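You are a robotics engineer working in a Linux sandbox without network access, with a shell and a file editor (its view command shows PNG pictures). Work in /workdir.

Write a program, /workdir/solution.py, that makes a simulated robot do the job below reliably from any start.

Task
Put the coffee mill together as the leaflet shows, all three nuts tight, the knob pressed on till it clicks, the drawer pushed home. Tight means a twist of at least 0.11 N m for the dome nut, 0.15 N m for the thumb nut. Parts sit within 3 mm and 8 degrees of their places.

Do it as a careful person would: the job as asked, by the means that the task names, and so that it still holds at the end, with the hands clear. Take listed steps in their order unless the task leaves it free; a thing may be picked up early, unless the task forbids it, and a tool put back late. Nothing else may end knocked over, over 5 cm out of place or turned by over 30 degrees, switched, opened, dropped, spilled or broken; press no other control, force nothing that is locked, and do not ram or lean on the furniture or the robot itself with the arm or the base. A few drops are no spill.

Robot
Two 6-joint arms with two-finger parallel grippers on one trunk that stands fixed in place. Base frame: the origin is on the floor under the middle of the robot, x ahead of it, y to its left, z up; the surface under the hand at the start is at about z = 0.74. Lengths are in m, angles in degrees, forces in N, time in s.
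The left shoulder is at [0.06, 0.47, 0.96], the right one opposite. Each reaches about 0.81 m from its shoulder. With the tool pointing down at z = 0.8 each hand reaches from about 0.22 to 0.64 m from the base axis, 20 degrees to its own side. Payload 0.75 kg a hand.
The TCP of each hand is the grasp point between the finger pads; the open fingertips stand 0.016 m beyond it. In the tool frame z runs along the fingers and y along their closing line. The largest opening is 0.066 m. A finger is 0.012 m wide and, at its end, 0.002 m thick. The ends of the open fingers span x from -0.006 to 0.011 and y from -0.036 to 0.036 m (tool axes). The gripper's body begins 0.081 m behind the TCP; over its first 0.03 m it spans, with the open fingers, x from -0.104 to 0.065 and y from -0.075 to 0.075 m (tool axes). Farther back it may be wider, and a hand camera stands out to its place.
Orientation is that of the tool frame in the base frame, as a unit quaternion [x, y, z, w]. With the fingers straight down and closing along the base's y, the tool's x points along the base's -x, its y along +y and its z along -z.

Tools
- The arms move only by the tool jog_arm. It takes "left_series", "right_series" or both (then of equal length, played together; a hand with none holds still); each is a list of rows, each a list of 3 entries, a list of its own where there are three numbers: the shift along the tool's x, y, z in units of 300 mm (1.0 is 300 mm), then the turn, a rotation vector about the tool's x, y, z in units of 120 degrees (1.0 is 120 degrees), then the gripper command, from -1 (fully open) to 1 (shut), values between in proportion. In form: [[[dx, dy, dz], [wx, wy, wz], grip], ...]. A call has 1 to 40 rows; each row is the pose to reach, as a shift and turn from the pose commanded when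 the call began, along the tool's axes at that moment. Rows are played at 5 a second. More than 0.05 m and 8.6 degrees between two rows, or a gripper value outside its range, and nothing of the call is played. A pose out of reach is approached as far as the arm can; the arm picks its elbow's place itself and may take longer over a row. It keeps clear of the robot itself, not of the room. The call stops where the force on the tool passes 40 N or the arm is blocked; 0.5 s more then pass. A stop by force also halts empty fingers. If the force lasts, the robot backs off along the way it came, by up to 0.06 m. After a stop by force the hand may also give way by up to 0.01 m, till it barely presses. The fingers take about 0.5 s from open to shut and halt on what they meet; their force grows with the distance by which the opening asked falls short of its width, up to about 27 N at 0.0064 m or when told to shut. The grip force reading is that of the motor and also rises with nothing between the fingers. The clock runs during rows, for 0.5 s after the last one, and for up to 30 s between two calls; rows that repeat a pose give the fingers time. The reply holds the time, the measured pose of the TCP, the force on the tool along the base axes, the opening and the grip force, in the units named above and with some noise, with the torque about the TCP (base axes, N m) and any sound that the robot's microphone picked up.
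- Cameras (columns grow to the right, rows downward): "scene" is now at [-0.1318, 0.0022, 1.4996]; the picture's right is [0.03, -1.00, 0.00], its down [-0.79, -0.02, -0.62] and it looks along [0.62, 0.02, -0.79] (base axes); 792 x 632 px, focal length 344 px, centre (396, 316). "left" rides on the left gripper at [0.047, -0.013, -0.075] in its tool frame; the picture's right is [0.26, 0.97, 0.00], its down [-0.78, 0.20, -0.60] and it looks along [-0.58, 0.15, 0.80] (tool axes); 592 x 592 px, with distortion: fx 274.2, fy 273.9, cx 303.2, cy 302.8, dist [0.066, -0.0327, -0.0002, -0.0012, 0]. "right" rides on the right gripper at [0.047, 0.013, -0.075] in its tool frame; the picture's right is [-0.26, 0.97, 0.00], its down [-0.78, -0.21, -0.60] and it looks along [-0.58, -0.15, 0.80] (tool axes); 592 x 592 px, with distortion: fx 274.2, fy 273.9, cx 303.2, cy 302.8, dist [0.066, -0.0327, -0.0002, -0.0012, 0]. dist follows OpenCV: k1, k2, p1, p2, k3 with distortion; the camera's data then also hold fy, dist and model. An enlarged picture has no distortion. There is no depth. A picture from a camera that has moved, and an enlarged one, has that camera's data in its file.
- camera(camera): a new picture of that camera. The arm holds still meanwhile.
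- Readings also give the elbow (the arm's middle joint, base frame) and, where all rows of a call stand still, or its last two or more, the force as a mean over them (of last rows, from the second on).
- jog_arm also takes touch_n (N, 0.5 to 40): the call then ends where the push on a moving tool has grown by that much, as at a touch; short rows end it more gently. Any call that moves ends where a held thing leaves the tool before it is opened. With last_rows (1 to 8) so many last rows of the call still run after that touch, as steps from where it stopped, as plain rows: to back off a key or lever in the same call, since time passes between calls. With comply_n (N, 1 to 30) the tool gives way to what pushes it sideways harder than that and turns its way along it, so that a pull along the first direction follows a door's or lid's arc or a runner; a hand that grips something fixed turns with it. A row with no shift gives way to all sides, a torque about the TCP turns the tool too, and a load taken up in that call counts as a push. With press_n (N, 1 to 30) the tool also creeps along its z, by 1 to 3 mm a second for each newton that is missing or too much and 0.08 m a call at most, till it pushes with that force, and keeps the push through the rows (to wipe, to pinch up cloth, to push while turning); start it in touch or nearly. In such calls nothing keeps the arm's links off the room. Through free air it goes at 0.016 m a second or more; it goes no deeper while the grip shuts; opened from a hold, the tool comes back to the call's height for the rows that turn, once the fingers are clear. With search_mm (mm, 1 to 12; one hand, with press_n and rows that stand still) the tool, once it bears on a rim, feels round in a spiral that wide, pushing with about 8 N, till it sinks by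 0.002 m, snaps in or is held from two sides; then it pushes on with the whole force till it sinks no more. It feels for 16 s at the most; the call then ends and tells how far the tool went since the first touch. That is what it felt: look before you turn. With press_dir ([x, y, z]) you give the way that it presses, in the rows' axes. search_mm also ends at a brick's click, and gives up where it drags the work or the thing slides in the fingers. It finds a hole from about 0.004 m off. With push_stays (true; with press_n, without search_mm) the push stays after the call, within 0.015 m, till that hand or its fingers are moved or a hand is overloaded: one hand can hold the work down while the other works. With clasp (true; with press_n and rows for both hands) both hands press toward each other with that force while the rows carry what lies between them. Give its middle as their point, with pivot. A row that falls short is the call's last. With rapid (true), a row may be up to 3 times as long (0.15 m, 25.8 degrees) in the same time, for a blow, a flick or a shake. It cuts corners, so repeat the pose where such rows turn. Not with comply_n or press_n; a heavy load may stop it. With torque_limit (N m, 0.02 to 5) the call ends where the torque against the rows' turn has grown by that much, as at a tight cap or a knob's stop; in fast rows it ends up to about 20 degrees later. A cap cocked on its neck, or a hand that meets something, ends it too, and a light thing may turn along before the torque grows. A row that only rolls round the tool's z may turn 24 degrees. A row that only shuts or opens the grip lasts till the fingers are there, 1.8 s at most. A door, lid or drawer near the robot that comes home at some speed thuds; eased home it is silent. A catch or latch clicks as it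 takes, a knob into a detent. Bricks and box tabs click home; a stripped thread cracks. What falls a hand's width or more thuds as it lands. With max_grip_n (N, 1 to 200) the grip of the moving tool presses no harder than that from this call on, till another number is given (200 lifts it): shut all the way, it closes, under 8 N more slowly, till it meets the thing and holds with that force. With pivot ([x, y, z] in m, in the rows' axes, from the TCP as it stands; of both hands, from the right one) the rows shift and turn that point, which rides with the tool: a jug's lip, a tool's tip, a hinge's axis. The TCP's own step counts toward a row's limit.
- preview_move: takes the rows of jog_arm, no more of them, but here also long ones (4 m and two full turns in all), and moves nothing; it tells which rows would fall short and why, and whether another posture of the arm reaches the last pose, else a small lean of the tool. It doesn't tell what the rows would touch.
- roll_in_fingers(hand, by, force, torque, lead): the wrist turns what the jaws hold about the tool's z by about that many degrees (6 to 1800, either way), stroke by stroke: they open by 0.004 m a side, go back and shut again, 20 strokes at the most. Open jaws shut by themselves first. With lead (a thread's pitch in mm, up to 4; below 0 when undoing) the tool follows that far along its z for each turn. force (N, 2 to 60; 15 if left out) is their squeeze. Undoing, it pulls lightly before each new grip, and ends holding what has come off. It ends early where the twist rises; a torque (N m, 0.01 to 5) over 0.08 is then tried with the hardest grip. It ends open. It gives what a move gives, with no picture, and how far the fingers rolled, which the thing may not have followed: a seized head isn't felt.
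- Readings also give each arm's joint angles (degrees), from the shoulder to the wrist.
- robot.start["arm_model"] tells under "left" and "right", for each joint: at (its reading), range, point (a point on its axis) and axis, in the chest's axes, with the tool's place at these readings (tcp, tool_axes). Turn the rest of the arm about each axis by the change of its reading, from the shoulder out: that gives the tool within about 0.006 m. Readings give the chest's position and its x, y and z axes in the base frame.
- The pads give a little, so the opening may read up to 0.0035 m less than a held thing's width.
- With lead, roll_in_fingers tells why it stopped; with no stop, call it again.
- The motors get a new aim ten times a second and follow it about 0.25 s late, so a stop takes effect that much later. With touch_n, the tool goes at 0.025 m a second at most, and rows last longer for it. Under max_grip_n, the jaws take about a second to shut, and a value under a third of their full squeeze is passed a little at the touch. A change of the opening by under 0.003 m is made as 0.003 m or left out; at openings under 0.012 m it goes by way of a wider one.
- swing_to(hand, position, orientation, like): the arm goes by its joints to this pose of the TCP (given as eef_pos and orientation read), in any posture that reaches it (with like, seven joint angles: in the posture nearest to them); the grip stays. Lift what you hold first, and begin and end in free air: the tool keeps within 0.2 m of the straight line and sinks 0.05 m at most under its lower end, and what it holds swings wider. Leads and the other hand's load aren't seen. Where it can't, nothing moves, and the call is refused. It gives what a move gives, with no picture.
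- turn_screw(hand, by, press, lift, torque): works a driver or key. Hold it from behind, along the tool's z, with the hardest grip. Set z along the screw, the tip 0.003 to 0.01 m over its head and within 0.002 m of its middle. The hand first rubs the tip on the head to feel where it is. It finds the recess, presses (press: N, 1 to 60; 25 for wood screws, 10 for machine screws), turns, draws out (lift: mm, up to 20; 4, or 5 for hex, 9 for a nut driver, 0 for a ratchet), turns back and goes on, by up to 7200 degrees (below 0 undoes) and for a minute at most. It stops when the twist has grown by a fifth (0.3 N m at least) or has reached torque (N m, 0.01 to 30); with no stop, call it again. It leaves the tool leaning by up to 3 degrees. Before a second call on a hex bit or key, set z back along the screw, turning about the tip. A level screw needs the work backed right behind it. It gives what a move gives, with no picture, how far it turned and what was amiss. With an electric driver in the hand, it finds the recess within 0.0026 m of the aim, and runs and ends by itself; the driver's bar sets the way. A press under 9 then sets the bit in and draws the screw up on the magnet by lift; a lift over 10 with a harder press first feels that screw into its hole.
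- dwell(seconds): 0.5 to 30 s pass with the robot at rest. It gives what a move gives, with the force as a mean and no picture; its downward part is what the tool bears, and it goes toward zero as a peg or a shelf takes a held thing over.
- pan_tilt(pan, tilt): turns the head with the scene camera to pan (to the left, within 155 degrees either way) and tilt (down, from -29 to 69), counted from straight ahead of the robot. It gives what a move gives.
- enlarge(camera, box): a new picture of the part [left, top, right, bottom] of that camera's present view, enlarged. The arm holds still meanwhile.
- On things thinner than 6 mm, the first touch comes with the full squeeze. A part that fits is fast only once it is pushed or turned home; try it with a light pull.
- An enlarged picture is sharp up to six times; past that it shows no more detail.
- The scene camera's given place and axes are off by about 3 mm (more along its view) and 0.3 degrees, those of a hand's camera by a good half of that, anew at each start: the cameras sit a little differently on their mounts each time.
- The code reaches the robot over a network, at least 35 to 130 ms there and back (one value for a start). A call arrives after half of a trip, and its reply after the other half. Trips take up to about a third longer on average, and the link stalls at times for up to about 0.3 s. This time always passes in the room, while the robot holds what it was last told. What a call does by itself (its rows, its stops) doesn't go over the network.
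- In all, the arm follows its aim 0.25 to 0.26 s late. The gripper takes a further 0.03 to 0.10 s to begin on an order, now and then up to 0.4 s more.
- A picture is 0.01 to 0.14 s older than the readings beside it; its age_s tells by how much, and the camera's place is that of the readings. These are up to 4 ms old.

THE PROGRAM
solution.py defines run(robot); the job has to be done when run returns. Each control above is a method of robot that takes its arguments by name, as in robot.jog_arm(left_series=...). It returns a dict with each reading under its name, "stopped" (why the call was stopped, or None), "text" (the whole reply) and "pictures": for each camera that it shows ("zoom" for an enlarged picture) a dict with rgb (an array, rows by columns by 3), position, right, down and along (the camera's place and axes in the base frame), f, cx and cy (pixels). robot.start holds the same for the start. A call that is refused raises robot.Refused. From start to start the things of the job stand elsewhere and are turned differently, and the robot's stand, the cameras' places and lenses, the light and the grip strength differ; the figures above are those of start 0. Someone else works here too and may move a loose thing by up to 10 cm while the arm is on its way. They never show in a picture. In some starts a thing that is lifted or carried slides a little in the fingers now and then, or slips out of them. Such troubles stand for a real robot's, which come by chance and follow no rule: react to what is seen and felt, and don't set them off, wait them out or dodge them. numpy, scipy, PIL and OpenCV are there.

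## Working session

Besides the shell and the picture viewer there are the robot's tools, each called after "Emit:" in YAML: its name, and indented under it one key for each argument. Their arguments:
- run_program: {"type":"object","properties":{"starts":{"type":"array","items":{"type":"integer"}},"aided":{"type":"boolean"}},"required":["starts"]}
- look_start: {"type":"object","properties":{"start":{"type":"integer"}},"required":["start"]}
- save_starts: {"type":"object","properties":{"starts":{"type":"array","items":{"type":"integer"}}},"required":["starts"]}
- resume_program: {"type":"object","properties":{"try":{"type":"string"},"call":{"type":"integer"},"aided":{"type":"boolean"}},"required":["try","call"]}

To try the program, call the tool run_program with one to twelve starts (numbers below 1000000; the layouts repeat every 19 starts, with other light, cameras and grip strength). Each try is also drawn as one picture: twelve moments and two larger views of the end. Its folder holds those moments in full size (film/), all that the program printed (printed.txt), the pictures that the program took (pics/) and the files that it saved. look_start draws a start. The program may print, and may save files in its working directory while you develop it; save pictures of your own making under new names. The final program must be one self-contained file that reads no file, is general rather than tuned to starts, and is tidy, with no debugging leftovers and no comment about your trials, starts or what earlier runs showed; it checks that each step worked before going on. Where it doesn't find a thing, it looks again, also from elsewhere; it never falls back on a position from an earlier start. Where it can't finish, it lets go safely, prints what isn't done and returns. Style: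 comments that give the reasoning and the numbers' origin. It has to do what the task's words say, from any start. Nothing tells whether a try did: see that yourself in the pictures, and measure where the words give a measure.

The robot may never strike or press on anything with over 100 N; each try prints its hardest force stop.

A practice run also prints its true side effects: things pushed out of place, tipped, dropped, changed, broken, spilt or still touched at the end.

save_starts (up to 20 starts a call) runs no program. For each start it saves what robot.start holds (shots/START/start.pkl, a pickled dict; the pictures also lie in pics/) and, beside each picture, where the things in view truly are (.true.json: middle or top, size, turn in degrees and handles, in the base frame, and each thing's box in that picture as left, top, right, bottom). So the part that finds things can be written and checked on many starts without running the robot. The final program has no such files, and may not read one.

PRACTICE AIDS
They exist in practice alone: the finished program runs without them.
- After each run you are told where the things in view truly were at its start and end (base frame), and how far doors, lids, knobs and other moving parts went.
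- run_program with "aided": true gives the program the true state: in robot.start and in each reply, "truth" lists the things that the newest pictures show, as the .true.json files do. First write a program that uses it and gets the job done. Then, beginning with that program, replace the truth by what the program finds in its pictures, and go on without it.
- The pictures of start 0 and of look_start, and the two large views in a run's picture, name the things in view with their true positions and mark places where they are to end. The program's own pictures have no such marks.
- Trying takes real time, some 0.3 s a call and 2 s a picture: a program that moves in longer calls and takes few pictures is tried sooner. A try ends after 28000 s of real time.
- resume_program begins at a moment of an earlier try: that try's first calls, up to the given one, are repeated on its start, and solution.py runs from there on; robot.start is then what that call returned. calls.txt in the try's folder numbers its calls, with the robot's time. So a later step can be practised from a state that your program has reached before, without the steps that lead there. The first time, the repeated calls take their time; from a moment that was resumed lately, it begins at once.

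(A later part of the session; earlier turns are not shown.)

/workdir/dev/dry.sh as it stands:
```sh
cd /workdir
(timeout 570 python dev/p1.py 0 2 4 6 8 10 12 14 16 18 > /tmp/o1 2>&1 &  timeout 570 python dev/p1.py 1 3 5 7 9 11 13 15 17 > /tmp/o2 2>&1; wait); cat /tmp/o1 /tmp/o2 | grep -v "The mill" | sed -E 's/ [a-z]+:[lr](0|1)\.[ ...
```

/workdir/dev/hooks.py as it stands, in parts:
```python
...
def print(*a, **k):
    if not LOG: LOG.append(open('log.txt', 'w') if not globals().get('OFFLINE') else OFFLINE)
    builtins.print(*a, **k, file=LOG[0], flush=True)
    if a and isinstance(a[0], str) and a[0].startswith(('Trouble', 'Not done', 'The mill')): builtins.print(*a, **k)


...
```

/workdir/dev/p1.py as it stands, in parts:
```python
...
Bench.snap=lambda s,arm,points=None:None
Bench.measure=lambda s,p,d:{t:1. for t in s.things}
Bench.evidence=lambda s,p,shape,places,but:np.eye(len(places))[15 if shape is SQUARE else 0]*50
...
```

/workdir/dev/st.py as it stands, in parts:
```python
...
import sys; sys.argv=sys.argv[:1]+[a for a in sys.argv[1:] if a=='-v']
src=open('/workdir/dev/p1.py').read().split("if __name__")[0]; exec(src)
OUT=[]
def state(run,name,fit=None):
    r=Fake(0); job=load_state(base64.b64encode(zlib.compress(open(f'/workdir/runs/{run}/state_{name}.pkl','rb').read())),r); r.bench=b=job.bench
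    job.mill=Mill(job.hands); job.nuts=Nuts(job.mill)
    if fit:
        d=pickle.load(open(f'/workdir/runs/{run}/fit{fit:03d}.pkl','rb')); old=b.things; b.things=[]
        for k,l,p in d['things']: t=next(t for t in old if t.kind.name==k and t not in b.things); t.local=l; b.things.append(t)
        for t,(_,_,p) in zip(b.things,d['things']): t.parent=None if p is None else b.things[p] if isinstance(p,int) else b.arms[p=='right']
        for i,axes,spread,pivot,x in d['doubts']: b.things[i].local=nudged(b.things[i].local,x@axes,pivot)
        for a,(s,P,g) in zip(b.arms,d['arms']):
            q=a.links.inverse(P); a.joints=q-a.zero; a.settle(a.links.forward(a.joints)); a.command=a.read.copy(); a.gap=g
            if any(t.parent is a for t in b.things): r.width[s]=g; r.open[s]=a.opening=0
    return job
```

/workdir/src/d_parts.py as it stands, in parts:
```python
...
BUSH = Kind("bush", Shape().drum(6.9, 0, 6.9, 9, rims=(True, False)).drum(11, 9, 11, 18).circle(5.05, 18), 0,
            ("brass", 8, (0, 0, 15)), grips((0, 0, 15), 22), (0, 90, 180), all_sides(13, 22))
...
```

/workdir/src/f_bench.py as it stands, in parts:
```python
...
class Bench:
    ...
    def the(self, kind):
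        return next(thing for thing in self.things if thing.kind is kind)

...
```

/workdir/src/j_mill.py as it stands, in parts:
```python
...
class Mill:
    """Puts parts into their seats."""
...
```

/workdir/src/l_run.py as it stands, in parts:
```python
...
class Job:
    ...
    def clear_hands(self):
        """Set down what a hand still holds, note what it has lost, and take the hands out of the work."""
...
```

```bash
cd /workdir; python - <<'E'
s=open('dev/p1.py').read()
s=s.replace("Bench.measure=lambda","Bench.shown=lambda s,*a:1.\nBench.measure=lambda")
open('dev/p1.py','w').write(s)
s=open('dev/st.py').read()
s=s.replace("job.mill=Mill(job.hands)","job.survey.eye=np.array(r.start['pictures']['scene']['position']); job.mill=Mill(job.hands)")
open('dev/st.py','w').write(s)
E
cat dev/hooks.py; time bash dev/dry.sh
```

```text
# ================================================================ development hooks
import pickle, time, io, base64, zlib, traceback
np.set_printoptions(precision=3, suppress=True, linewidth=220)
KINDS = {k.name: k for k in list(globals().values()) if isinstance(k, Kind)}
TRUE_NAMES = {'mill case': CASE, 'cone burr': CONE, 'ring burr': RING, 'bean hopper': HOPPER, 'thumb nut': THUMB_NUT, 'shaft bush': BUSH,
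              'burr spring': SPRING, 'thrust collar': COLLAR, 'mill crank': CRANK, 'dome nut': DOME_NUT, 'crank knob': KNOB,
              'grounds drawer': DRAWER, 'parts block': BLOCK, 'coffee mill leaflet': LEAFLET}


class Spy:
    """Counts calls and keeps the last truth."""
    def __init__(self, robot, calls=0):
        self.r, self.start, self.Refused, self.calls, self.t, self.pics = robot, robot.start, robot.Refused, calls, 0, 0
        self.truth = robot.start.get('truth') or []; self.all = list(self.truth)

    def __getattr__(self, name):
        def call(**kw):
            r = getattr(self.r, name)(**kw)
            self.calls += 1
            self.pics += len(r.get('pictures') or {})
            self.t = r.get('t', self.t)
            if r.get('pictures'): self.truth = r.get('truth') or []; self.all += self.truth
            extra = [l for l in r['text'].split('\n') if name not in ('camera', 'enlarge') and not any(l.startswith(k) for k in ('t:', 'left_', 'right_', 'chest', 'head pan', 'left joints', 'right joints', 'truth'))]
            if extra or r['stopped']: print(f'   [{self.calls} {name}]', r['stopped'], ' | '.join(extra)[:400])
            return r
        return call


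def true_pose(t):
    k = TRUE_NAMES[t['name']]
    W = standing(*t['centre'][:2], t['foot_top_z'][0], t['yaw'] * DEG)
    if t['tilt'] > 45:
        return standing(*t['centre'], t['yaw'] * DEG + np.pi) @ spin(y=t['tilt'] * DEG) @ shift(*-k.shape.middle)
    return W @ shift(*(-k.shape.middle * [1, 1, 0]))


COUNT = [0]
def fitted(self, pictures, sights, x, slots):
    COUNT[0] += 1
    ims = []
    for p in pictures:
        im = p.rgb.copy()
        for own in sights.values():
            for s in own:
                if s.picture is p and len(s.points):
                    for u in np.rint(p.pixels(carry(s.place(x), s.points))).astype(int):
                        im[max(u[1], 0):u[1] + 2, max(u[0], 0):u[0] + 2] = (0, 255, 0)
        ims.append(im)
    names = '+'.join(t.kind.name.split()[0] for t in slots)
    h = max(i.shape[0] for i in ims)
    cv2.imwrite(f'ov{COUNT[0]:03d}_{names}.jpg', np.hstack([np.pad(i, ((0, h - i.shape[0]), (0, 0), (0, 0))) for i in ims])[..., ::-1], [1, 85])
    with open(f'fit{COUNT[0]:03d}.pkl', 'wb') as f:
        pickle.dump(dict(pics=self.robot.pics, cams=[(p.pose, p.given, p.f, p.centre) for p in pictures], fingers=[[at for _, at in p.fingers] for p in pictures], arms=[(a.side, a.pose, a.gap) for a in self.arms],
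                         things=[(t.kind.name, t.local, self.things.index(t.parent) if t.parent in self.things else getattr(t.parent, 'side', None)) for t in self.things],
                         doubts=[(self.things.index(t), d.axes, d.spread, d.pivot, x[sl]) for t, (d, sl) in slots.items()], truth=self.robot.truth), f)
    print(f' fit {COUNT[0]} call {self.robot.calls} t {self.robot.t}:', '; '.join(
        f'{t.kind.name} {(x[sl] @ d.axes)[:3] / MM} {(x[sl] @ d.axes)[3:] / DEG}'.replace('  ', ' ') for t, (d, sl) in
        [(t, (d, sl)) for t, (d, sl) in slots.items()]), '|', ' '.join(f'{t.kind.name.split()[0]}:' + '/'.join(f'{s.support:.2f}({len(s.points)})' for s in own) for t, own in sights.items()))
Bench.fitted = fitted
np.set_printoptions(precision=1, suppress=True, linewidth=220)


class _P(pickle.Pickler):
    def persistent_id(self, o):
        if isinstance(o, Spy): return 'robot'
        if isinstance(o, Kind): return 'kind:' + o.name
        if isinstance(o, Picture): return 'pic:' + repr((o.f, o.centre.tolist(), o.size.tolist()))
    def reducer_override(self, o):
        if type(o).__name__ in ('Arm', 'Linkage', 'Thing', 'Bench', 'Hands', 'Job', 'Survey', 'WorkSpot', 'Mill', 'Nuts', 'Seat'):
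            return (getattr, (Make(), 'x')) if False else (dict, (), None, None, iter([('__cls__', type(o).__name__), *o.__dict__.items()]))
        return NotImplemented


def dump_state(obj, name):
    with open(name, 'wb') as f: _P(f).dump((obj, obj.bench.robot.calls, COUNT[0]))


def load_state(blob, robot):
    class U(pickle.Unpickler):
        def persistent_load(self, i):
            if i == 'robot': return robot
            if i.startswith('kind:'): return KINDS[i[5:]]
            f, c, s = eval(i[4:]); p = Picture.__new__(Picture); p.f, p.centre, p.size = f, np.array(c), np.array(s); return p
    raw, robot.calls, COUNT[0] = U(io.BytesIO(zlib.decompress(base64.b64decode(blob)))).load()
    memo = {}
    def build(o):
        if id(o) in memo: return memo[id(o)]
        if isinstance(o, dict) and '__cls__' in o:
            cls = globals()[o['__cls__']]; n = memo[id(o)] = cls.__new__(cls)
            n.__dict__.update({k: build(v) for k, v in o.items() if k != '__cls__'}); return n
        if type(o) is list: n = memo[id(o)] = []; n += [build(v) for v in o]; return n
        if type(o) is dict: return {k: build(v) for k, v in o.items()}
        return o
    return build(raw)


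def truth_things(bench, noise=2 * MM):
    rng = np.random.default_rng(1)
    for t in bench.robot.all:
        if t['name'] in TRUE_NAMES and t['centre'][0] < 1:
            k, W = TRUE_NAMES[t['name']], true_pose(t)
            if not any(o.kind is k and norm(o.pose[:3, 3] - W[:3, 3]) < .02 for o in bench.things):
                bench.things.append(Thing(k, shift(*(rng.normal(size=2) * noise), 0) @ W))
    print([(t.kind.name) for t in bench.things])


JOB = []
def checkpoint(self, name):
    job = JOB[0]
    for a in job.bench.arms: a.heard = ''
    dump_state(job, f'state_{name}.pkl'); print(f'=== {name} at call', job.bench.robot.calls, 't', job.bench.robot.t, 'cpu', round(time.process_time()))
Mill.checkpoint = checkpoint


def rated(self, score, kind, place, thing):
    if thing and score > .25: print('  rated', kind.name, round(score, 2), place[:2, 3] / MM, round(lean_of(place) / DEG), round(yaw_of(place) / DEG))
Survey.rated = rated


def compare(self, thing):
    T = [t for t in self.bench.robot.truth if t['centre'][0] < 1]
    cases = [t for t in T if TRUE_NAMES.get(t['name']) is CASE]
    own = [t for t in T if TRUE_NAMES.get(t['name']) is thing.kind]
    if cases and own:
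        C = true_pose(cases[0]); mine = inv(self.case.pose) @ thing.pose
        if abs(wrap(yaw_of(C) - yaw_of(self.case.pose))) > 1.5: C = C @ spin(z=np.pi)
        t = min(own, key=lambda t: norm(offset(inv(C) @ true_pose(t), mine)[:3])); L = inv(C) @ true_pose(t)
        print('  TRUE', thing.kind.name, L[:3, 3] / MM, 'yaw', round(yaw_of(L) / DEG), 'tilt', t['tilt'], '| mine', mine[:3, 3] / MM, round(yaw_of(mine) / DEG), '| case', C[:2, 3] / MM, round(yaw_of(C) / DEG, 1))
Mill.compare = compare

import builtins
LOG = []
def print(*a, **k):
    if not LOG: LOG.append(open('log.txt', 'w') if not globals().get('OFFLINE') else OFFLINE)
    builtins.print(*a, **k, file=LOG[0], flush=True)
    if a and isinstance(a[0], str) and a[0].startswith(('Trouble', 'Not done', 'The mill')): builtins.print(*a, **k)


def run(robot):
    spy = Spy(robot)
    try:
        if 'BLOB' in globals():
            JOB.append(load_state(BLOB, spy)); JOB[0].bench.tell(robot.start) if 'left_eef_pos' in robot.start else None
        else:
            JOB.append(Job(spy))
        if 'LAST' in globals():
            steps = JOB[0].steps()[:LAST]; JOB[0].steps = lambda: steps
        JOB[0].run(globals().get('FIRST', 0))
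    except Exception:
        print(traceback.format_exc()); builtins.print(traceback.format_exc()[-900:])
    builtins.print('calls', spy.calls, 't', spy.t, 'pics', spy.pics, 'cpu', round(time.process_time()))
0 [360.  -0.] 150 +thumb nut.... thumb:l2.9/15...... [r az240 dir50 tilt70 up1]. knob:r2.5/40 drawer:l4.2/28 t 824 calls 840 cpu 19
2 [360. -30.] 150............ crank:r2.1/20. [r az240 dir50 tilt70 up1] knob:r3.3/40. drawer:l2.4/28 t 853 calls 916 cpu 17
4 [300. -30.] 135 +cone burr...... thumb:l3.3/15...... [r az300 dir40 tilt70 up1] knob:r2.7/40. drawer:l2.5/28 t 874 calls 913 cpu 19
6 [420. 120.] -180.... hopper:r3.6/40....... dome:r4.2/40 [l az90 dir290 tilt70 up1] knob:r2.1/40. drawer:l3.1/28 t 869 calls 893 cpu 13
8 [360. -30.] 150 +spring. case:r2.7/10.......... [r az240 dir50 tilt70 up1] knob:r3.8/40 drawer:l4.9/28 t 763 calls 814 cpu 18
10 [360. -30.] 150........... [r az240 dir50 tilt70 up1] knob:r4.6/40 drawer:l3.4/28 t 735 calls 788 cpu 24
12 [380. -30.] 150 knob:l2.3/2........... [r az300 dir55 tilt70 up1]. knob:l3.0/40 drawer:l4.1/28 t 809 calls 866 cpu 27
14 [360.  -0.] 135. crank:l2.4/20........... [l az150 dir305 tilt70 up1] knob:r2.6/40 drawer:l4.4/28 t 820 calls 862 cpu 20
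16 [360. -30.] 150 case:r2.0/10... thumb:r9.5/48...... [r az240 dir50 tilt70 up1]. knob:r2.6/40 drawer:l3.8/28 t 786 calls 830 cpu 44
18 [360.   0.] 135....... thumb:l3.4/15...... [l az150 dir305 tilt70 up1] knob:r6.6/70. drawer:l2.6/28 t 889 calls 932 cpu 33
1 [360.  30.] 30..... thumb:r3.2/30 thumb:l4.3/20... crank:l9.1/48. [l az240 dir310 tilt70 up1]. knob:r2.1/40 drawer:r3.0/30 drawer:r2.5/28 t 871 calls 902 cpu 80
3 [360.  -0.] 135............. [l az150 dir305 tilt70 up1]. knob:l3.1/40 drawer:l4.4/28 t 832 calls 886 cpu 27
5 [300.  30.] 135...... cone:l6.0/70......... [l az150 dir320 tilt70 up1]. knob:l3.9/60. drawer:l2.9/28 t 947 calls 1010 cpu 67
7 [300. -30.] 135....... thumb:l2.9/15...... [r az300 dir40 tilt70 up1] knob:r4.1/50. drawer:l2.5/28 t 898 calls 943 cpu 25
9 [380. -30.] 150............ [r az300 dir55 tilt70 up1] knob:r2.0/18 knob:r2.7/40 drawer:l4.2/28 t 811 calls 878 cpu 27
11 [420. 120.] -180.......... collar:r4.4/40... [l az90 dir290 tilt70 up1] knob:r3.1/40. drawer:l3.2/28 t 859 calls 921 cpu 21
13 [360.  30.] 135.......... crank:r2.1/10. [l az150 dir305 tilt70 up1]. knob:r2.2/40. drawer:l2.8/28 t 815 calls 882 cpu 29
15 [360.  -0.] 135.... thumb:l7.2/40....... [l az150 dir305 tilt70 up1] knob:r3.2/40. drawer:l2.7/28 t 845 calls 870 cpu 36
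17 [360.  30.] 135............. [l az150 dir305 tilt70 up1] knob:r2.5/18 knob:r2.4/40 drawer:l2.4/30 drawer:l2.9/28 t 889 calls 942 cpu 30
real	5m42.071s
user	9m16.933s
sys	0m6.045s
```

```bash
cd /workdir/dev; cat > /tmp/t.py <<'E'
import sys; sys.path.insert(0,'/workdir/dev'); sys.argv=['x','-v']
from st import *
job=state('040_start18','s07',99)
t0=time.time()
print([(t.kind.name,getattr(t.parent,'side',None)) for t in job.bench.things if isinstance(t.parent,Arm)])
job.clear_hands()
print(job.bench.the(BUSH).pose, time.time()-t0)
E
python /tmp/t.py 2>&1 | grep -v creep | tail -20; cat /workdir/src/c_vision.py
```

```text
[('bush', 'left')]
down -0.6095568460228185
[[ 1.  -0.3  0.   0.4]
 [ 0.3  1.   0.   0.4]
 [ 0.   0.   1.   0.7]
 [ 0.   0.   0.   1. ]] 0.3686652183532715


# ---------------------------------------------------------------- pictures

FIELD = np.array([[0.15, -0.7], [1.0, 0.8]])  # corners of the area in which things are sought


class Picture:
    """A picture without distortion. given is the camera's pose as told, pose as it is believed to be."""

    def __init__(self, data):
        self.rgb = np.ascontiguousarray(data["rgb"])
        self.f, self.centre = data["f"], np.array([data["cx"], data["cy"]], float)
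        if data.get("dist") is not None:
            lens = np.array([[self.f, 0, self.centre[0]], [0, data["fy"], self.centre[1]], [0, 0, 1]])
            ideal = np.array([[self.f, 0, self.centre[0]], [0, self.f, self.centre[1]], [0, 0, 1]])
            self.rgb = cv2.undistort(self.rgb, lens, np.array(data["dist"]), None, ideal)
        # The given centre counts from the picture's corner, array indices from the first pixel's middle.
        self.centre = self.centre - 0.5
        axes = np.array([data["right"], data["down"], data["along"]]).T
        self.pose = self.given = pose(Rotation.from_matrix(axes).as_matrix(), data["position"])
        self.size = np.array(self.rgb.shape[1::-1])
        self.fingers, self._slopes, self._maps = [], None, None

    def pixels(self, points):
        """Pixels of points that are given in the camera's frame."""
        return self.f * points[..., :2] / np.maximum(points[..., 2:], 1e-3) + self.centre

    def rays(self, pixels):
        flat = (np.asarray(pixels, float) - self.centre) / self.f
        return np.concatenate([flat, np.ones_like(flat[..., :1])], -1)

    def around(self, point, radius, size):
        """The part of the picture round a point, shrunk if need be so that radius is size pixels."""
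        point = carry(inv(self.pose), point)
        reach = self.f * radius / point[2]
        low, high = (np.clip(self.pixels(point) + side * (1.8 * reach + 12), [0, 0], self.size).astype(int) for side in (-1, 1))
        return self.part(low, high, min(size / reach, 1))

    def coarse(self, point, detail):
        """The picture, shrunk if need be so that a detail of that size at a point is 2 pixels at most."""
        scale = 2 * norm(point - self.pose[:3, 3]) / max(self.f * detail, 1e-9)
        return self.part(np.zeros(2, int), self.size, scale) if scale < 1 else self

    def part(self, low, high, scale):
        part = copy(self)
        part.rgb = cv2.resize(self.rgb[low[1]:high[1], low[0]:high[0]], None, fx=scale, fy=scale, interpolation=cv2.INTER_AREA)
        part.f, part.centre = self.f * scale, (self.centre - low + 0.5) * scale - 0.5
        part.size, part._slopes, part._maps = np.array(part.rgb.shape[1::-1]), None, None
        return part

    def colours(self):
        """A mask for each of the parts' colours. The light is evened out on the table's wood first.
        Hues are in degrees; the limits lie between those that the materials show."""
        def split(rgb):
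            hue, saturation, value = cv2.split(cv2.cvtColor(rgb, cv2.COLOR_RGB2HSV))
            return (hue + 60) % 360 - 60, saturation, value

        smooth = cv2.GaussianBlur(self.rgb.astype(np.float32), (0, 0), 1.0)
        h, s, v = split(smooth)
        wood = (h > 28) & (h < 46) & (s > 0.35) & (s < 0.75) & (v > 80)
        if wood.mean() > 0.02:
            h, s, v = split(smooth * (np.float32([150, 115, 68]) / np.median(smooth[wood], 0)))
        return {"dull": (s * v < 0.72 * cv2.blur(s * v, (81, 81))) | (v < 0.8 * cv2.blur(v, (81, 81))),
                "wood": (h > 30) & (h < 44) & (s > 0.38) & (s < 0.8) & (v > 70),
                "black": (v < 65) & (s * v < 22),
                "grey": ((s < 0.3) | (h > 160) & (h < 240)) & (v > 65),
                "red": (h > -20) & (h < 14) & (s > 0.5) & (v > 50),
                "brown": (h > 8) & (h < 29) & (s > 0.3) & (s * v > 22) & (v > 45),
                "brass": (h > 35) & (h < 58) & (s > 0.62) & (s * v > 95)}

    def covered(self, pieces):
        """Mask of the pixels that show the pieces, given as (shape, pose)."""
        mask = np.zeros(self.rgb.shape[:2], np.uint8)
        for shape, at in pieces:
            for corners in (carry(inv(self.pose) @ at, lump) for lump in shape.lumps):
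                if (corners[:, 2] > 0.005).sum() > 2:
                    cv2.fillConvexPoly(mask, cv2.convexHull(self.pixels(corners[corners[:, 2] > 0.005]).astype(np.int32)), 1)
        return mask

    def from_above(self, mask, height, cell):
        """A mask as it maps onto a level plane, in cells of that size; rows count along x from FIELD's corner."""
        plane = (inv(self.pose) @ shift(*FIELD[0], height))[:3, [1, 0, 3]] * [cell, cell, 1]
        lens = np.array([[self.f, 0, self.centre[0]], [0, self.f, self.centre[1]], [0, 0, 1]])
        size = tuple(int(n) for n in np.ptp(FIELD, axis=0)[::-1] / cell)
        flat = cv2.warpPerspective(mask.astype(np.float32), lens @ plane, size, flags=cv2.INTER_LINEAR | cv2.WARP_INVERSE_MAP)
        return flat * (plane[2, 0] * np.arange(size[0]) + plane[2, 1] * np.arange(size[1])[:, None] + plane[2, 2] > 0.02)

    def slopes(self):
        """Colour gradients along x and y, in units of the picture's grain."""
        if self._slopes is None:
            # A logarithm makes an edge in the shade count like one in the light.
            smooth = np.log(cv2.GaussianBlur(self.rgb.astype(np.float32), (0, 0), 1.0) + 25)
            grey = smooth.mean(2, keepdims=True)
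            smooth = grey + 1.5 * (smooth - grey)
            gx, gy = cv2.Scharr(smooth, -1, 1, 0) / 32, cv2.Scharr(smooth, -1, 0, 1) / 32
            grain = max(np.median(np.sqrt((gx ** 2 + gy ** 2).sum(2))), 0.004)
            self._slopes = gx / grain, gy / grain
        return self._slopes

    def edge_maps(self, blur):
        """For eight directions, how surely an edge with that normal runs near each pixel."""
        if self._maps is None:
            gx, gy = self.slopes()
            across = [np.sqrt(((gx * np.cos(a) + gy * np.sin(a)) ** 2).sum(2))
                      for a in np.arange(8, dtype=np.float32) * np.pi / 8]
            net = [np.maximum(across[k] - 1.2 * across[(k + 4) % 8] - 0.7, 0) for k in range(8)]
            self._maps = {0: np.array([n / (n + 3) for n in net], np.float32)}
        if blur not in self._maps:
            disc = cv2.getStructuringElement(cv2.MORPH_ELLIPSE, (2 * (blur // 2) + 1,) * 2)
            self._maps[blur] = np.array([cv2.GaussianBlur(cv2.dilate(m, disc), (0, 0), blur / 2)
                                         for m in self._maps[0]])
        return self._maps[blur]

    def profiles(self, pixels, normals, reach):
        """Edge strength along each normal, in half pixels from -reach to reach."""
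        along = np.arange(-reach, reach + 0.25, 0.5)
        tangents = normals[:, ::-1] * [-1, 1]
        total = 0
        for side in (-2, 0, 2):
            at = (pixels + side * tangents)[:, None] + along[None, :, None] * normals[:, None]
            at = at.astype(np.float32)
            gx, gy = (cv2.remap(g, at[..., 0], at[..., 1], cv2.INTER_LINEAR) for g in self.slopes())
            total = total + gx * normals[:, None, :1] + gy * normals[:, None, 1:]
        return along, np.sqrt((total ** 2).sum(2)) / 3


# ---------------------------------------------------------------- fitting

NONE = np.zeros(1)  # for a sight without unknowns


class Sight:
    """One shape in one picture. place(x) gives the shape's pose in the camera's frame for the
    unknowns x; screens lists (shape, place, margin) of the things that may hide it."""

    def __init__(self, picture, shape, place, screens=(), solid=True):
        self.picture, self.shape, self.place = picture, shape, place
        self.screens = [(shape, place, -0.15 * MM)] * solid + list(screens)
        self.support = 0.0

    def sample(self, x, most=400):
        """Choose the edge points that are in view for the unknowns x."""
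        here = self.place(x)
        points, tangents = self.shape.outline(inv(here)[:3, 3])
        seen = carry(here, points)
        pixels = self.picture.pixels(seen)
        keep = (seen[:, 2] > 0.02) & (pixels > 4).all(1) & (pixels < self.picture.size - 5).all(1)
        for shape, place, margin in self.screens:
            back = inv(place(x))
            keep[keep] = ~shape.hides(back[:3, 3], carry(back, seen[keep]), margin)
        index = np.flatnonzero(keep)
        # Points closer than 3 px tell the same thing twice.
        length = np.linalg.norm(self.picture.pixels(carry(here, points[index] + tangents[index] * MM))
                                - pixels[index], axis=1) * self.shape.step
        spacing = max(3.0, length.sum() / most)
        count = np.floor(np.cumsum(np.minimum(length / spacing, 1)) + 1e-6)
        index = index[np.diff(count, prepend=0) > 0]
        self.points, self.tangents = points[index], tangents[index]

    def likeness(self, x, blur, moves=np.zeros((1, 2))):
        """How well the chosen points lie on the picture's edges, for each move of them in pixels."""
        pixels, normals, _ = self.linearise(x, np.zeros((1, len(x))))
        at = np.clip(np.rint(pixels + moves[:, None]).astype(int), 0, self.picture.size - 1)
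        return self.picture.edge_maps(blur)[direction_bins(normals), at[..., 1], at[..., 0]].sum(1) / max(len(pixels), 8)

    def linearise(self, x, steps):
        """Pixels, normals, and the pixels' change for each of the steps of the unknowns."""
        here = self.place(x)
        pixels = self.picture.pixels(carry(here, self.points))
        along = self.picture.pixels(carry(here, self.points + self.tangents * 1e-4)) - pixels
        normals = along[:, ::-1] * [1, -1] / (np.linalg.norm(along, axis=1, keepdims=True) + 1e-12)
        rates = [self.picture.pixels(carry(self.place(x + 0.01 * step), self.points)) - pixels
                 for step in steps]
        return pixels, normals, np.stack(rates, -1) * 100


def direction_bins(normals):
    return np.round(np.arctan2(normals[:, 1], normals[:, 0]) / (np.pi / 8)).astype(int) % 8


def search(sights, x, steps, tries=3000):
    """Coarse fit: draw guesses some steps around x, keep those whose edges meet the picture's, draw closer."""
    rng = np.random.default_rng(0)
    parts = []
    for sight in sights:
        sight.sample(x, 150)
        if len(sight.points):
            pixels, normals, rates = sight.linearise(x, steps)
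            parts.append((sight.picture, pixels, direction_bins(normals), rates.astype(np.float32)))
    if not parts:
        return x
    moment = sum(np.einsum("nik,nil->kl", r, r) for *_, r in parts) / sum(len(r) for *_, r in parts)
    guesses = rng.normal(size=(tries, len(steps))) * 1.2
    first = np.sqrt(np.trace(moment)) / 5
    for blur in [b for b in (16, 8, 4) if b <= 1.5 * first] + [2, 2, 0]:
        score = -0.004 * (guesses ** 2).sum(1)
        for picture, pixels, bins, rates in parts:
            at = np.rint(pixels + np.einsum("nik,gk->gni", rates, guesses.astype(np.float32))).astype(int)
            at = np.clip(at, 0, picture.size - 1)
            score += picture.edge_maps(blur)[bins, at[..., 1], at[..., 0]].sum(1) / sum(len(p[1]) for p in parts)
        best = guesses[np.argsort(-score)[:tries // 30]]
        # New guesses move the edges by about half the blur, and far more in ways that hardly move them.
        scatter = np.linalg.inv(moment * len(steps) / max(blur * 0.7, 1.2) ** 2 + np.eye(len(steps)) * 4)
        guesses = np.repeat(best, 30, 0)
        guesses[np.arange(len(guesses)) % 30 > 0] += rng.multivariate_normal(
            np.zeros(len(steps)), scatter, len(best) * 29, method="cholesky")
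    return x + best[0] @ steps


def refine(sights, x, spread, reaches=(5, 4, 3, 2, 2, 1.5)):
    """Fine fit: pull each edge point to the likeliest edge on its normal, by robust least squares.
    Returns the unknowns and their covariance, and leaves in each sight the share of its
    points that found an edge."""
    for reach in reaches:
        matrix, vector = np.eye(len(x)), -x / spread
        for sight in sights:
            sight.sample(x)
            sight.support = 0.0
            if len(sight.points) < 4:
                continue
            pixels, normals, rates = sight.linearise(x, np.diag(spread))
            along, strength = sight.picture.profiles(pixels, normals, 2 * reach)
            left, middle, right = strength[:, :-2], strength[:, 1:-1], strength[:, 2:]
            merit = np.where((middle >= left) & (middle > right), np.maximum(middle - 1.2, 0), 0)
            merit = merit / (merit + 3) * np.exp(-0.5 * (along[1:-1] / reach) ** 2)
            pick = (np.arange(len(merit)), merit.argmax(1))
            bend = np.minimum(left[pick] - 2 * middle[pick] + right[pick], -1e-6)
            error = along[1:-1][pick[1]] + np.clip(0.25 * (left[pick] - right[pick]) / bend, -0.3, 0.3)
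            weight = merit[pick] / (1 + (2 * error / reach) ** 2)
            sight.support = float(np.mean((merit[pick] > 0.15) & (np.abs(error) < 2)))
            # Neighbours err alike, so a point counts as a measure good to only about 3 px.
            rows = np.einsum("ni,nik->nk", normals, rates) / 3
            matrix += rows.T @ (rows * weight[:, None])
            vector += rows.T @ (weight * error / 3)
        x = x + np.linalg.solve(matrix, vector) * spread
    return x, np.linalg.inv(matrix) * np.outer(spread, spread)
```

Emit:
run_program:
  starts: [17,18,1,10]
  aided: true

```text
start 17: the program ran to its end; ended at 1667 s after 1114 calls; force stops 0; side effects: none; picture: runs/041_start17/film.png
truly, at the start (base frame, m): mill case middle [0.506, 0.084, 0.786], turned -92.0 degrees; cone burr middle [0.343, 0.429, 0.796], turned 148.0 degrees; ring burr middle [0.568, 0.233, 0.751], turned -72.0 degrees; bean hopper middle [0.428, -0.255, 0.759], turned -12.0 degrees; shaft bush middle [0.377, 0.244, 0.749], turned 63.0 degrees; burr spring middle [0.432, 0.468, 0.764], turned -85.0 degrees; thrust collar middle [0.402, -0.381, 0.744], turned -116.0 degrees; mill crank middle [0.304, 0.087, 0.752], turned -57.0 degrees; grounds drawer middle [0.708, 0.316, 0.76], turned -40.0 degrees; thumb nut middle [0.293, 0.171, 0.751], turned 22.0 degrees; thumb nut middle [0.497, -0.057, 0.751], turned -66.0 degrees; dome nut middle [0.507, -0.409, 0.748], turned -62.0 degrees; crank knob middle [0.328, -0.021, 0.753], turned -172.0 degrees
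truly, at the end (base frame, m): mill case middle [0.362, 0.029, 0.786], turned 138.0 degrees; cone burr middle [0.361, 0.03, 0.856], turned -54.0 degrees; ring burr middle [0.362, 0.029, 0.823], turned -131.0 degrees; bean hopper middle [0.362, 0.029, 0.839], turned -41.0 degrees; shaft bush middle [0.362, 0.03, 0.858], turned 4.0 degrees; burr spring middle [0.361, 0.03, 0.875], turned -176.0 degrees; thrust collar middle [0.361, 0.031, 0.887], turned -72.0 degrees; mill crank middle [0.334, 0.056, 0.904], turned 138.0 degrees; grounds drawer middle [0.383, 0.053, 0.77], turned 138.0 degrees; thumb nut middle [0.31, 0.075, 0.835], turned -7.0 degrees; thumb nut middle [0.414, -0.018, 0.835], turned -68.0 degrees; dome nut middle [0.36, 0.032, 0.912], turned -131.0 degrees; crank knob middle [0.307, 0.08, 0.918], turned 172.0 degrees; parts block middle [0.425, 0.4, 0.752], turned -81.0 degrees
Trouble: there is no room for the fingers round the knob.
The mill is put together.
calls 1114 t 1666.5 pics 261 cpu 255

start 18: the program ran to its end; ended at 1664 s after 1233 calls; force stops 0; side effects: none; picture: runs/041_start18/film.png
truly, at the start (base frame, m): mill case middle [0.492, 0.092, 0.786], turned 155.0 degrees; cone burr middle [0.401, 0.247, 0.796], turned 126.0 degrees; ring burr middle [0.536, 0.574, 0.751], turned 133.0 degrees; bean hopper middle [0.581, -0.139, 0.759], turned -126.0 degrees; shaft bush middle [0.339, 0.398, 0.749], turned 66.0 degrees; burr spring middle [0.415, 0.343, 0.748], turned -67.0 degrees; thrust collar middle [0.434, -0.305, 0.744], turned -23.0 degrees; mill crank middle [0.49, 0.255, 0.752], turned 71.0 degrees; grounds drawer middle [0.601, 0.28, 0.76], turned 160.0 degrees; thumb nut middle [0.349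, 0.062, 0.751], turned -13.0 degrees; thumb nut middle [0.347, -0.011, 0.751], turned -31.0 degrees; dome nut middle [0.43, -0.164, 0.748], turned 79.0 degrees; crank knob middle [0.353, -0.064, 0.753], turned -30.0 degrees
truly, at the end (base frame, m): mill case middle [0.429, 0.082, 0.786], turned -176.0 degrees; cone burr middle [0.428, 0.081, 0.856], turned -4.0 degrees; ring burr middle [0.429, 0.083, 0.823], turned 94.0 degrees; bean hopper middle [0.429, 0.081, 0.839], turned -176.0 degrees; shaft bush middle [0.428, 0.081, 0.858], turned 49.0 degrees; burr spring middle [0.428, 0.082, 0.875], turned -87.0 degrees; thrust collar middle [0.428, 0.081, 0.887], turned 39.0 degrees; mill crank middle [0.391, 0.076, 0.904], turned -173.0 degrees; grounds drawer middle [0.426, 0.114, 0.77], turned -176.0 degrees; thumb nut middle [0.359, 0.078, 0.835], turned -41.0 degrees; dome nut middle [0.427, 0.081, 0.912], turned 132.0 degrees; crank knob middle [0.355, 0.072, 0.919], turned 11.0 degrees; parts block middle [0.55, 0.44, 0.752], turned -90.0 degrees
The mill is put together.
calls 1233 t 1663.7 pics 254 cpu 246

start 1: the program ran to its end; ended at 1776 s after 1195 calls; force stops 0; side effects: none; picture: runs/041_start1/film.png
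truly, at the start (base frame, m): mill case middle [0.374, 0.015, 0.786], turned 111.0 degrees; cone burr middle [0.433, 0.292, 0.796], turned -53.0 degrees; ring burr middle [0.575, 0.14, 0.751], turned 68.0 degrees; bean hopper middle [0.397, -0.265, 0.759], turned -110.0 degrees; shaft bush middle [0.503, 0.524, 0.749], turned -99.0 degrees; burr spring middle [0.321, 0.227, 0.748], turned 91.0 degrees; thrust collar middle [0.6, -0.22, 0.744], turned 178.0 degrees; mill crank middle [0.562, 0.029, 0.752], turned 112.0 degrees; grounds drawer middle [0.558, -0.081, 0.76], turned 72.0 degrees; thumb nut middle [0.504, 0.264, 0.751], turned -94.0 degrees; thumb nut middle [0.645, -0.183, 0.751], turned 68.0 degrees; dome nut middle [0.521, -0.275, 0.748], turned 28.0 degrees; crank knob middle [0.582, -0.418, 0.753], turned 148.0 degrees
truly, at the end (base frame, m): mill case middle [0.369, 0.034, 0.786], turned 36.0 degrees; cone burr middle [0.371, 0.035, 0.856], turned 116.0 degrees; ring burr middle [0.369, 0.034, 0.823], turned 36.0 degrees; bean hopper middle [0.37, 0.034, 0.839], turned 36.0 degrees; shaft bush middle [0.371, 0.035, 0.858], turned -144.0 degrees; thrust collar middle [0.372, 0.035, 0.887], turned -134.0 degrees; mill crank middle [0.406, 0.051, 0.903], turned 26.0 degrees; grounds drawer middle [0.388, 0.008, 0.77], turned 36.0 degrees; thumb nut middle [0.313, -0.007, 0.835], turned -150.0 degrees; thumb nut middle [0.426, 0.076, 0.835], turned 86.0 degrees; dome nut middle [0.373, 0.036, 0.912], turned -125.0 degrees; crank knob middle [0.439, 0.067, 0.916], turned -164.0 degrees; parts block middle [0.5, 0.39, 0.752], turned -90.0 degrees
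Trouble: the spring is not where it was seen.
The mill is put together.
calls 1195 t 1776.4 pics 275 cpu 285

start 10: the program ran to its end; ended at 1488 s after 1024 calls; force stops 0; side effects: none; picture: runs/041_start10/film.png
truly, at the start (base frame, m): mill case middle [0.485, 0.075, 0.786], turned -150.0 degrees; cone burr middle [0.32, 0.232, 0.796], turned -180.0 degrees; ring burr middle [0.699, 0.407, 0.751], turned -103.0 degrees; bean hopper middle [0.579, -0.15, 0.759], turned -106.0 degrees; shaft bush middle [0.376, 0.317, 0.749], turned -21.0 degrees; burr spring middle [0.351, 0.418, 0.748], turned -25.0 degrees; thrust collar middle [0.297, -0.36, 0.744], turned 127.0 degrees; mill crank middle [0.438, -0.211, 0.752], turned 82.0 degrees; grounds drawer middle [0.579, 0.278, 0.76], turned -176.0 degrees; thumb nut middle [0.474, 0.285, 0.751], turned 78.0 degrees; thumb nut middle [0.374, -0.201, 0.751], turned -97.0 degrees; dome nut middle [0.407, -0.391, 0.748], turned 132.0 degrees; crank knob middle [0.357, -0.271, 0.753], turned 96.0 degrees; parts block middle [0.5, 0.39, 0.752], turned -90.0 degrees
truly, at the end (base frame, m): mill case middle [0.374, -0.021, 0.786], turned 158.0 degrees; cone burr middle [0.373, -0.02, 0.856], turned -127.0 degrees; ring burr middle [0.375, -0.021, 0.823], turned -112.0 degrees; bean hopper middle [0.375, -0.021, 0.839], turned -22.0 degrees; shaft bush middle [0.374, -0.02, 0.858], turned -22.0 degrees; burr spring middle [0.373, -0.02, 0.875], turned 20.0 degrees; thrust collar middle [0.373, -0.02, 0.887], turned 165.0 degrees; mill crank middle [0.34, -0.004, 0.904], turned 155.0 degrees; grounds drawer middle [0.401, 0.044, 0.77], turned 157.0 degrees; thumb nut middle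 [0.309, 0.005, 0.835], turned 19.0 degrees; thumb nut middle [0.439, -0.047, 0.835], turned -113.0 degrees; dome nut middle [0.372, -0.019, 0.912], turned -114.0 degrees; crank knob middle [0.307, 0.012, 0.919], turned -119.0 degrees; parts block middle [0.5, 0.39, 0.752], turned -90.0 degrees
Trouble: the hopper is not where it was seen.
Trouble: the case is not where it was seen.
Trouble: the case is not where it was seen.
Trouble: the case is not where it was seen.
Not done: the drawer pushed home.
calls 1024 t 1488.0 pics 268 cpu 256
```

```bash
cd /workdir; ls runs/041_start17 | grep -v "^ov\|^fit"; cat dev/lg.sh; for s in 17 18 1 10; do echo == $s; grep -h "^===\|Trouble\|pressed\|heard\|^relay\|^plan" runs/041_start$s/log.txt | cut -c1-170; done
```

```text
calls.txt
film
film.png
log.txt
pics
printed.txt
solution.py
state_dome_on.pkl
state_s01.pkl
state_s02.pkl
state_s03.pkl
state_s04.pkl
state_s05.pkl
state_s06.pkl
state_s07.pkl
state_s08.pkl
state_s09.pkl
state_s10.pkl
state_s11.pkl
state_s12.pkl
state_s13.pkl
state_s14.pkl
#!/bin/bash
# lg.sh run from to  : compact log between two markers
awk -v a="$2" -v b="$3" 'BEGIN{p=(a=="")} a!=""&&index($0,a)==1{p=1} p{print} b!=""&&p&&index($0,b)==1{exit}' runs/$1/log.txt | grep -v "creep\|^  turn \[\|^ *-\?[0-9]*\. \|  opening\|^gap\|  rated" | sed -E 's/^ fit ([0-9]+) call ([0-9]+) t ([0-9]+)[^|]*\|/F\1 c\2 t\3/; s/(hopper|ring|cone|bush|spring):[^ ]*( |$)/\2/g; s/ +/ /g; s/\| case.*//' | cut -c1-${4:-150}
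== 17
=== s01 at call 27 t 57.6 cpu 18
=== s02 at call 104 t 163.9 cpu 29
plan cone burr left 0.05 tilt 0 0
=== s03 at call 150 t 211.1 cpu 35
plan ring burr left 0.19 tilt 10 10
=== s04 at call 202 t 263.7 cpu 41
plan hopper right 1.3 tilt 20 20
=== s05 at call 257 t 323.6 cpu 49
plan thumb nut right 0.47 tilt 10 10
=== s06 at call 358 t 532.2 cpu 66
plan thumb nut left 0.0 tilt 0 0
=== s07 at call 455 t 741.6 cpu 84
plan bush left 0.38 tilt 10 10
=== s08 at call 512 t 798.0 cpu 93
plan spring left 0.37 tilt 10 10
=== s09 at call 576 t 868.9 cpu 106
plan collar right 1.77 tilt 10 10
=== s10 at call 617 t 916.7 cpu 115
plan crank left 0.44 tilt 0 0
=== s11 at call 667 t 978.1 cpu 130
plan dome nut right 1.15 tilt 10 10
=== dome_on at call 705 t 1026.0 cpu 142
=== s12 at call 835 t 1330.8 cpu 200
plan knob right 2.79 tilt 42 40
Trouble: there is no room for the fingers round the knob.
relay knob right [ 423.7 -364.4  750.9] 82 0.9
plan knob right 2.07 tilt 42 40
   [964 jog_arm] None heard: snap
pressed 15 [-1.8  1.6 50.8] True
=== s13 at call 972 t 1497.4 cpu 237
relay drawer left [559.3 120.  740. ] 0 2.6
plan drawer left 2.91 tilt 28 28
=== s14 at call 1109 t 1650.7 cpu 255
== 18
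=== s01 at call 27 t 57.1 cpu 21
=== s02 at call 102 t 156.6 cpu 29
plan cone burr left 0.01 tilt 0 0
=== s03 at call 149 t 198.1 cpu 35
plan ring burr left 0.02 tilt 0 0
=== s04 at call 204 t 250.0 cpu 41
relay hopper right [470. -60. 740.] 0 1.5
plan hopper left 2.37 tilt 30 30
=== s05 at call 355 t 394.0 cpu 58
plan thumb nut left 0.64 tilt 10 10
=== s06 at call 469 t 613.1 cpu 77
plan thumb nut left 0.13 tilt 0 0
=== s07 at call 610 t 848.2 cpu 97
plan bush left 0.06 tilt 0 0
=== s08 at call 667 t 899.9 cpu 106
plan spring left 0.01 tilt 0 0
=== s09 at call 713 t 945.6 cpu 117
relay collar right [350.  -0. 740.] 0 0.3
plan collar left 0.04 tilt 0 0
=== s10 at call 788 t 1035.8 cpu 137
plan crank left 0.58 tilt 0 0
=== s11 at call 839 t 1087.1 cpu 150
plan dome nut right 4.22 tilt 40 40
=== dome_on at call 883 t 1143.8 cpu 162
=== s12 at call 993 t 1403.2 cpu 199
plan knob left 3.9 tilt 32 50
   [1048 jog_arm] None heard: snap
pressed 15 [ 1.   5.4 50.9] True
=== s13 at call 1059 t 1484.1 cpu 222
relay drawer left [568.3 231.7 740. ] 0 0.7
plan drawer left 2.92 tilt 28 28
=== s14 at call 1228 t 1653.6 cpu 246
== 1
=== s01 at call 25 t 58.6 cpu 18
=== s02 at call 48 t 99.0 cpu 25
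plan cone burr left 0.03 tilt 0 0
=== s03 at call 93 t 148.3 cpu 31
plan ring burr left 0.54 tilt 20 20
=== s04 at call 211 t 260.9 cpu 43
plan hopper right 2.28 tilt 20 20
=== s05 at call 282 t 355.9 cpu 54
plan thumb nut left 0.05 tilt 0 0
=== s06 at call 379 t 562.3 cpu 71
relay thumb nut right [290. -90. 740.] 0 2.9
plan thumb nut left 2.18 tilt 10 10
=== s07 at call 514 t 857.1 cpu 106
plan bush left 0.14 tilt 10 10
=== s08 at call 572 t 917.9 cpu 114
plan spring left 0.3 tilt 0 0
Trouble: the spring is not where it was seen.
plan spring left 0.29 tilt 10 10
=== s09 at call 637 t 994.0 cpu 135
plan collar right 0.57 tilt 20 20
=== s10 at call 691 t 1051.7 cpu 144
plan crank left 9.92 tilt 48 48
=== s11 at call 743 t 1118.5 cpu 157
plan dome nut right 0.75 tilt 20 20
=== dome_on at call 787 t 1171.7 cpu 171
=== s12 at call 962 t 1504.9 cpu 243
relay knob right [ 423.7 -394.4  750.9] 82 0.1
plan knob right 2.16 tilt 42 40
   [1047 jog_arm] None heard: snap
pressed 15 [ 2.  -2.6 51. ] True
=== s13 at call 1053 t 1614.0 cpu 265
relay drawer right [ 544.6 -116.6  740. ] 0 3.5
plan drawer right 2.43 tilt 28 28
=== s14 at call 1190 t 1762.4 cpu 285
== 10
=== s01 at call 27 t 51.6 cpu 19
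=== s02 at call 72 t 111.8 cpu 31
plan cone burr left 0.46 tilt 10 10
=== s03 at call 120 t 155.3 cpu 37
plan ring burr left 1.73 tilt 30 30
=== s04 at call 174 t 207.2 cpu 42
plan hopper right 0.97 tilt 20 20
Trouble: the hopper is not where it was seen.
plan hopper right 0.55 tilt 10 10
=== s05 at call 246 t 287.4 cpu 61
plan thumb nut right 0.47 tilt 10 10
=== s06 at call 370 t 519.2 cpu 80
plan thumb nut left 0.01 tilt 0 0
=== s07 at call 472 t 731.3 cpu 97
plan bush left 1.54 tilt 10 10
=== s08 at call 527 t 782.8 cpu 106
plan spring left 1.91 tilt 10 10
=== s09 at call 571 t 827.5 cpu 115
plan collar right 1.16 tilt 0 0
=== s10 at call 622 t 881.1 cpu 125
plan crank right 0.62 tilt 10 10
=== s11 at call 668 t 931.5 cpu 140
plan dome nut right 0.67 tilt 10 10
=== dome_on at call 707 t 974.9 cpu 151
=== s12 at call 838 t 1261.7 cpu 202
plan knob right 4.51 tilt 42 40
   [894 jog_arm] None heard: snap
pressed 15 [ 1.5 -0.2 51.8] True
=== s13 at call 900 t 1340.8 cpu 229
plan drawer left 3.27 tilt 28 28
Trouble: the case is not where it was seen.
Trouble: the case is not where it was seen.
Trouble: the case is not where it was seen.
```

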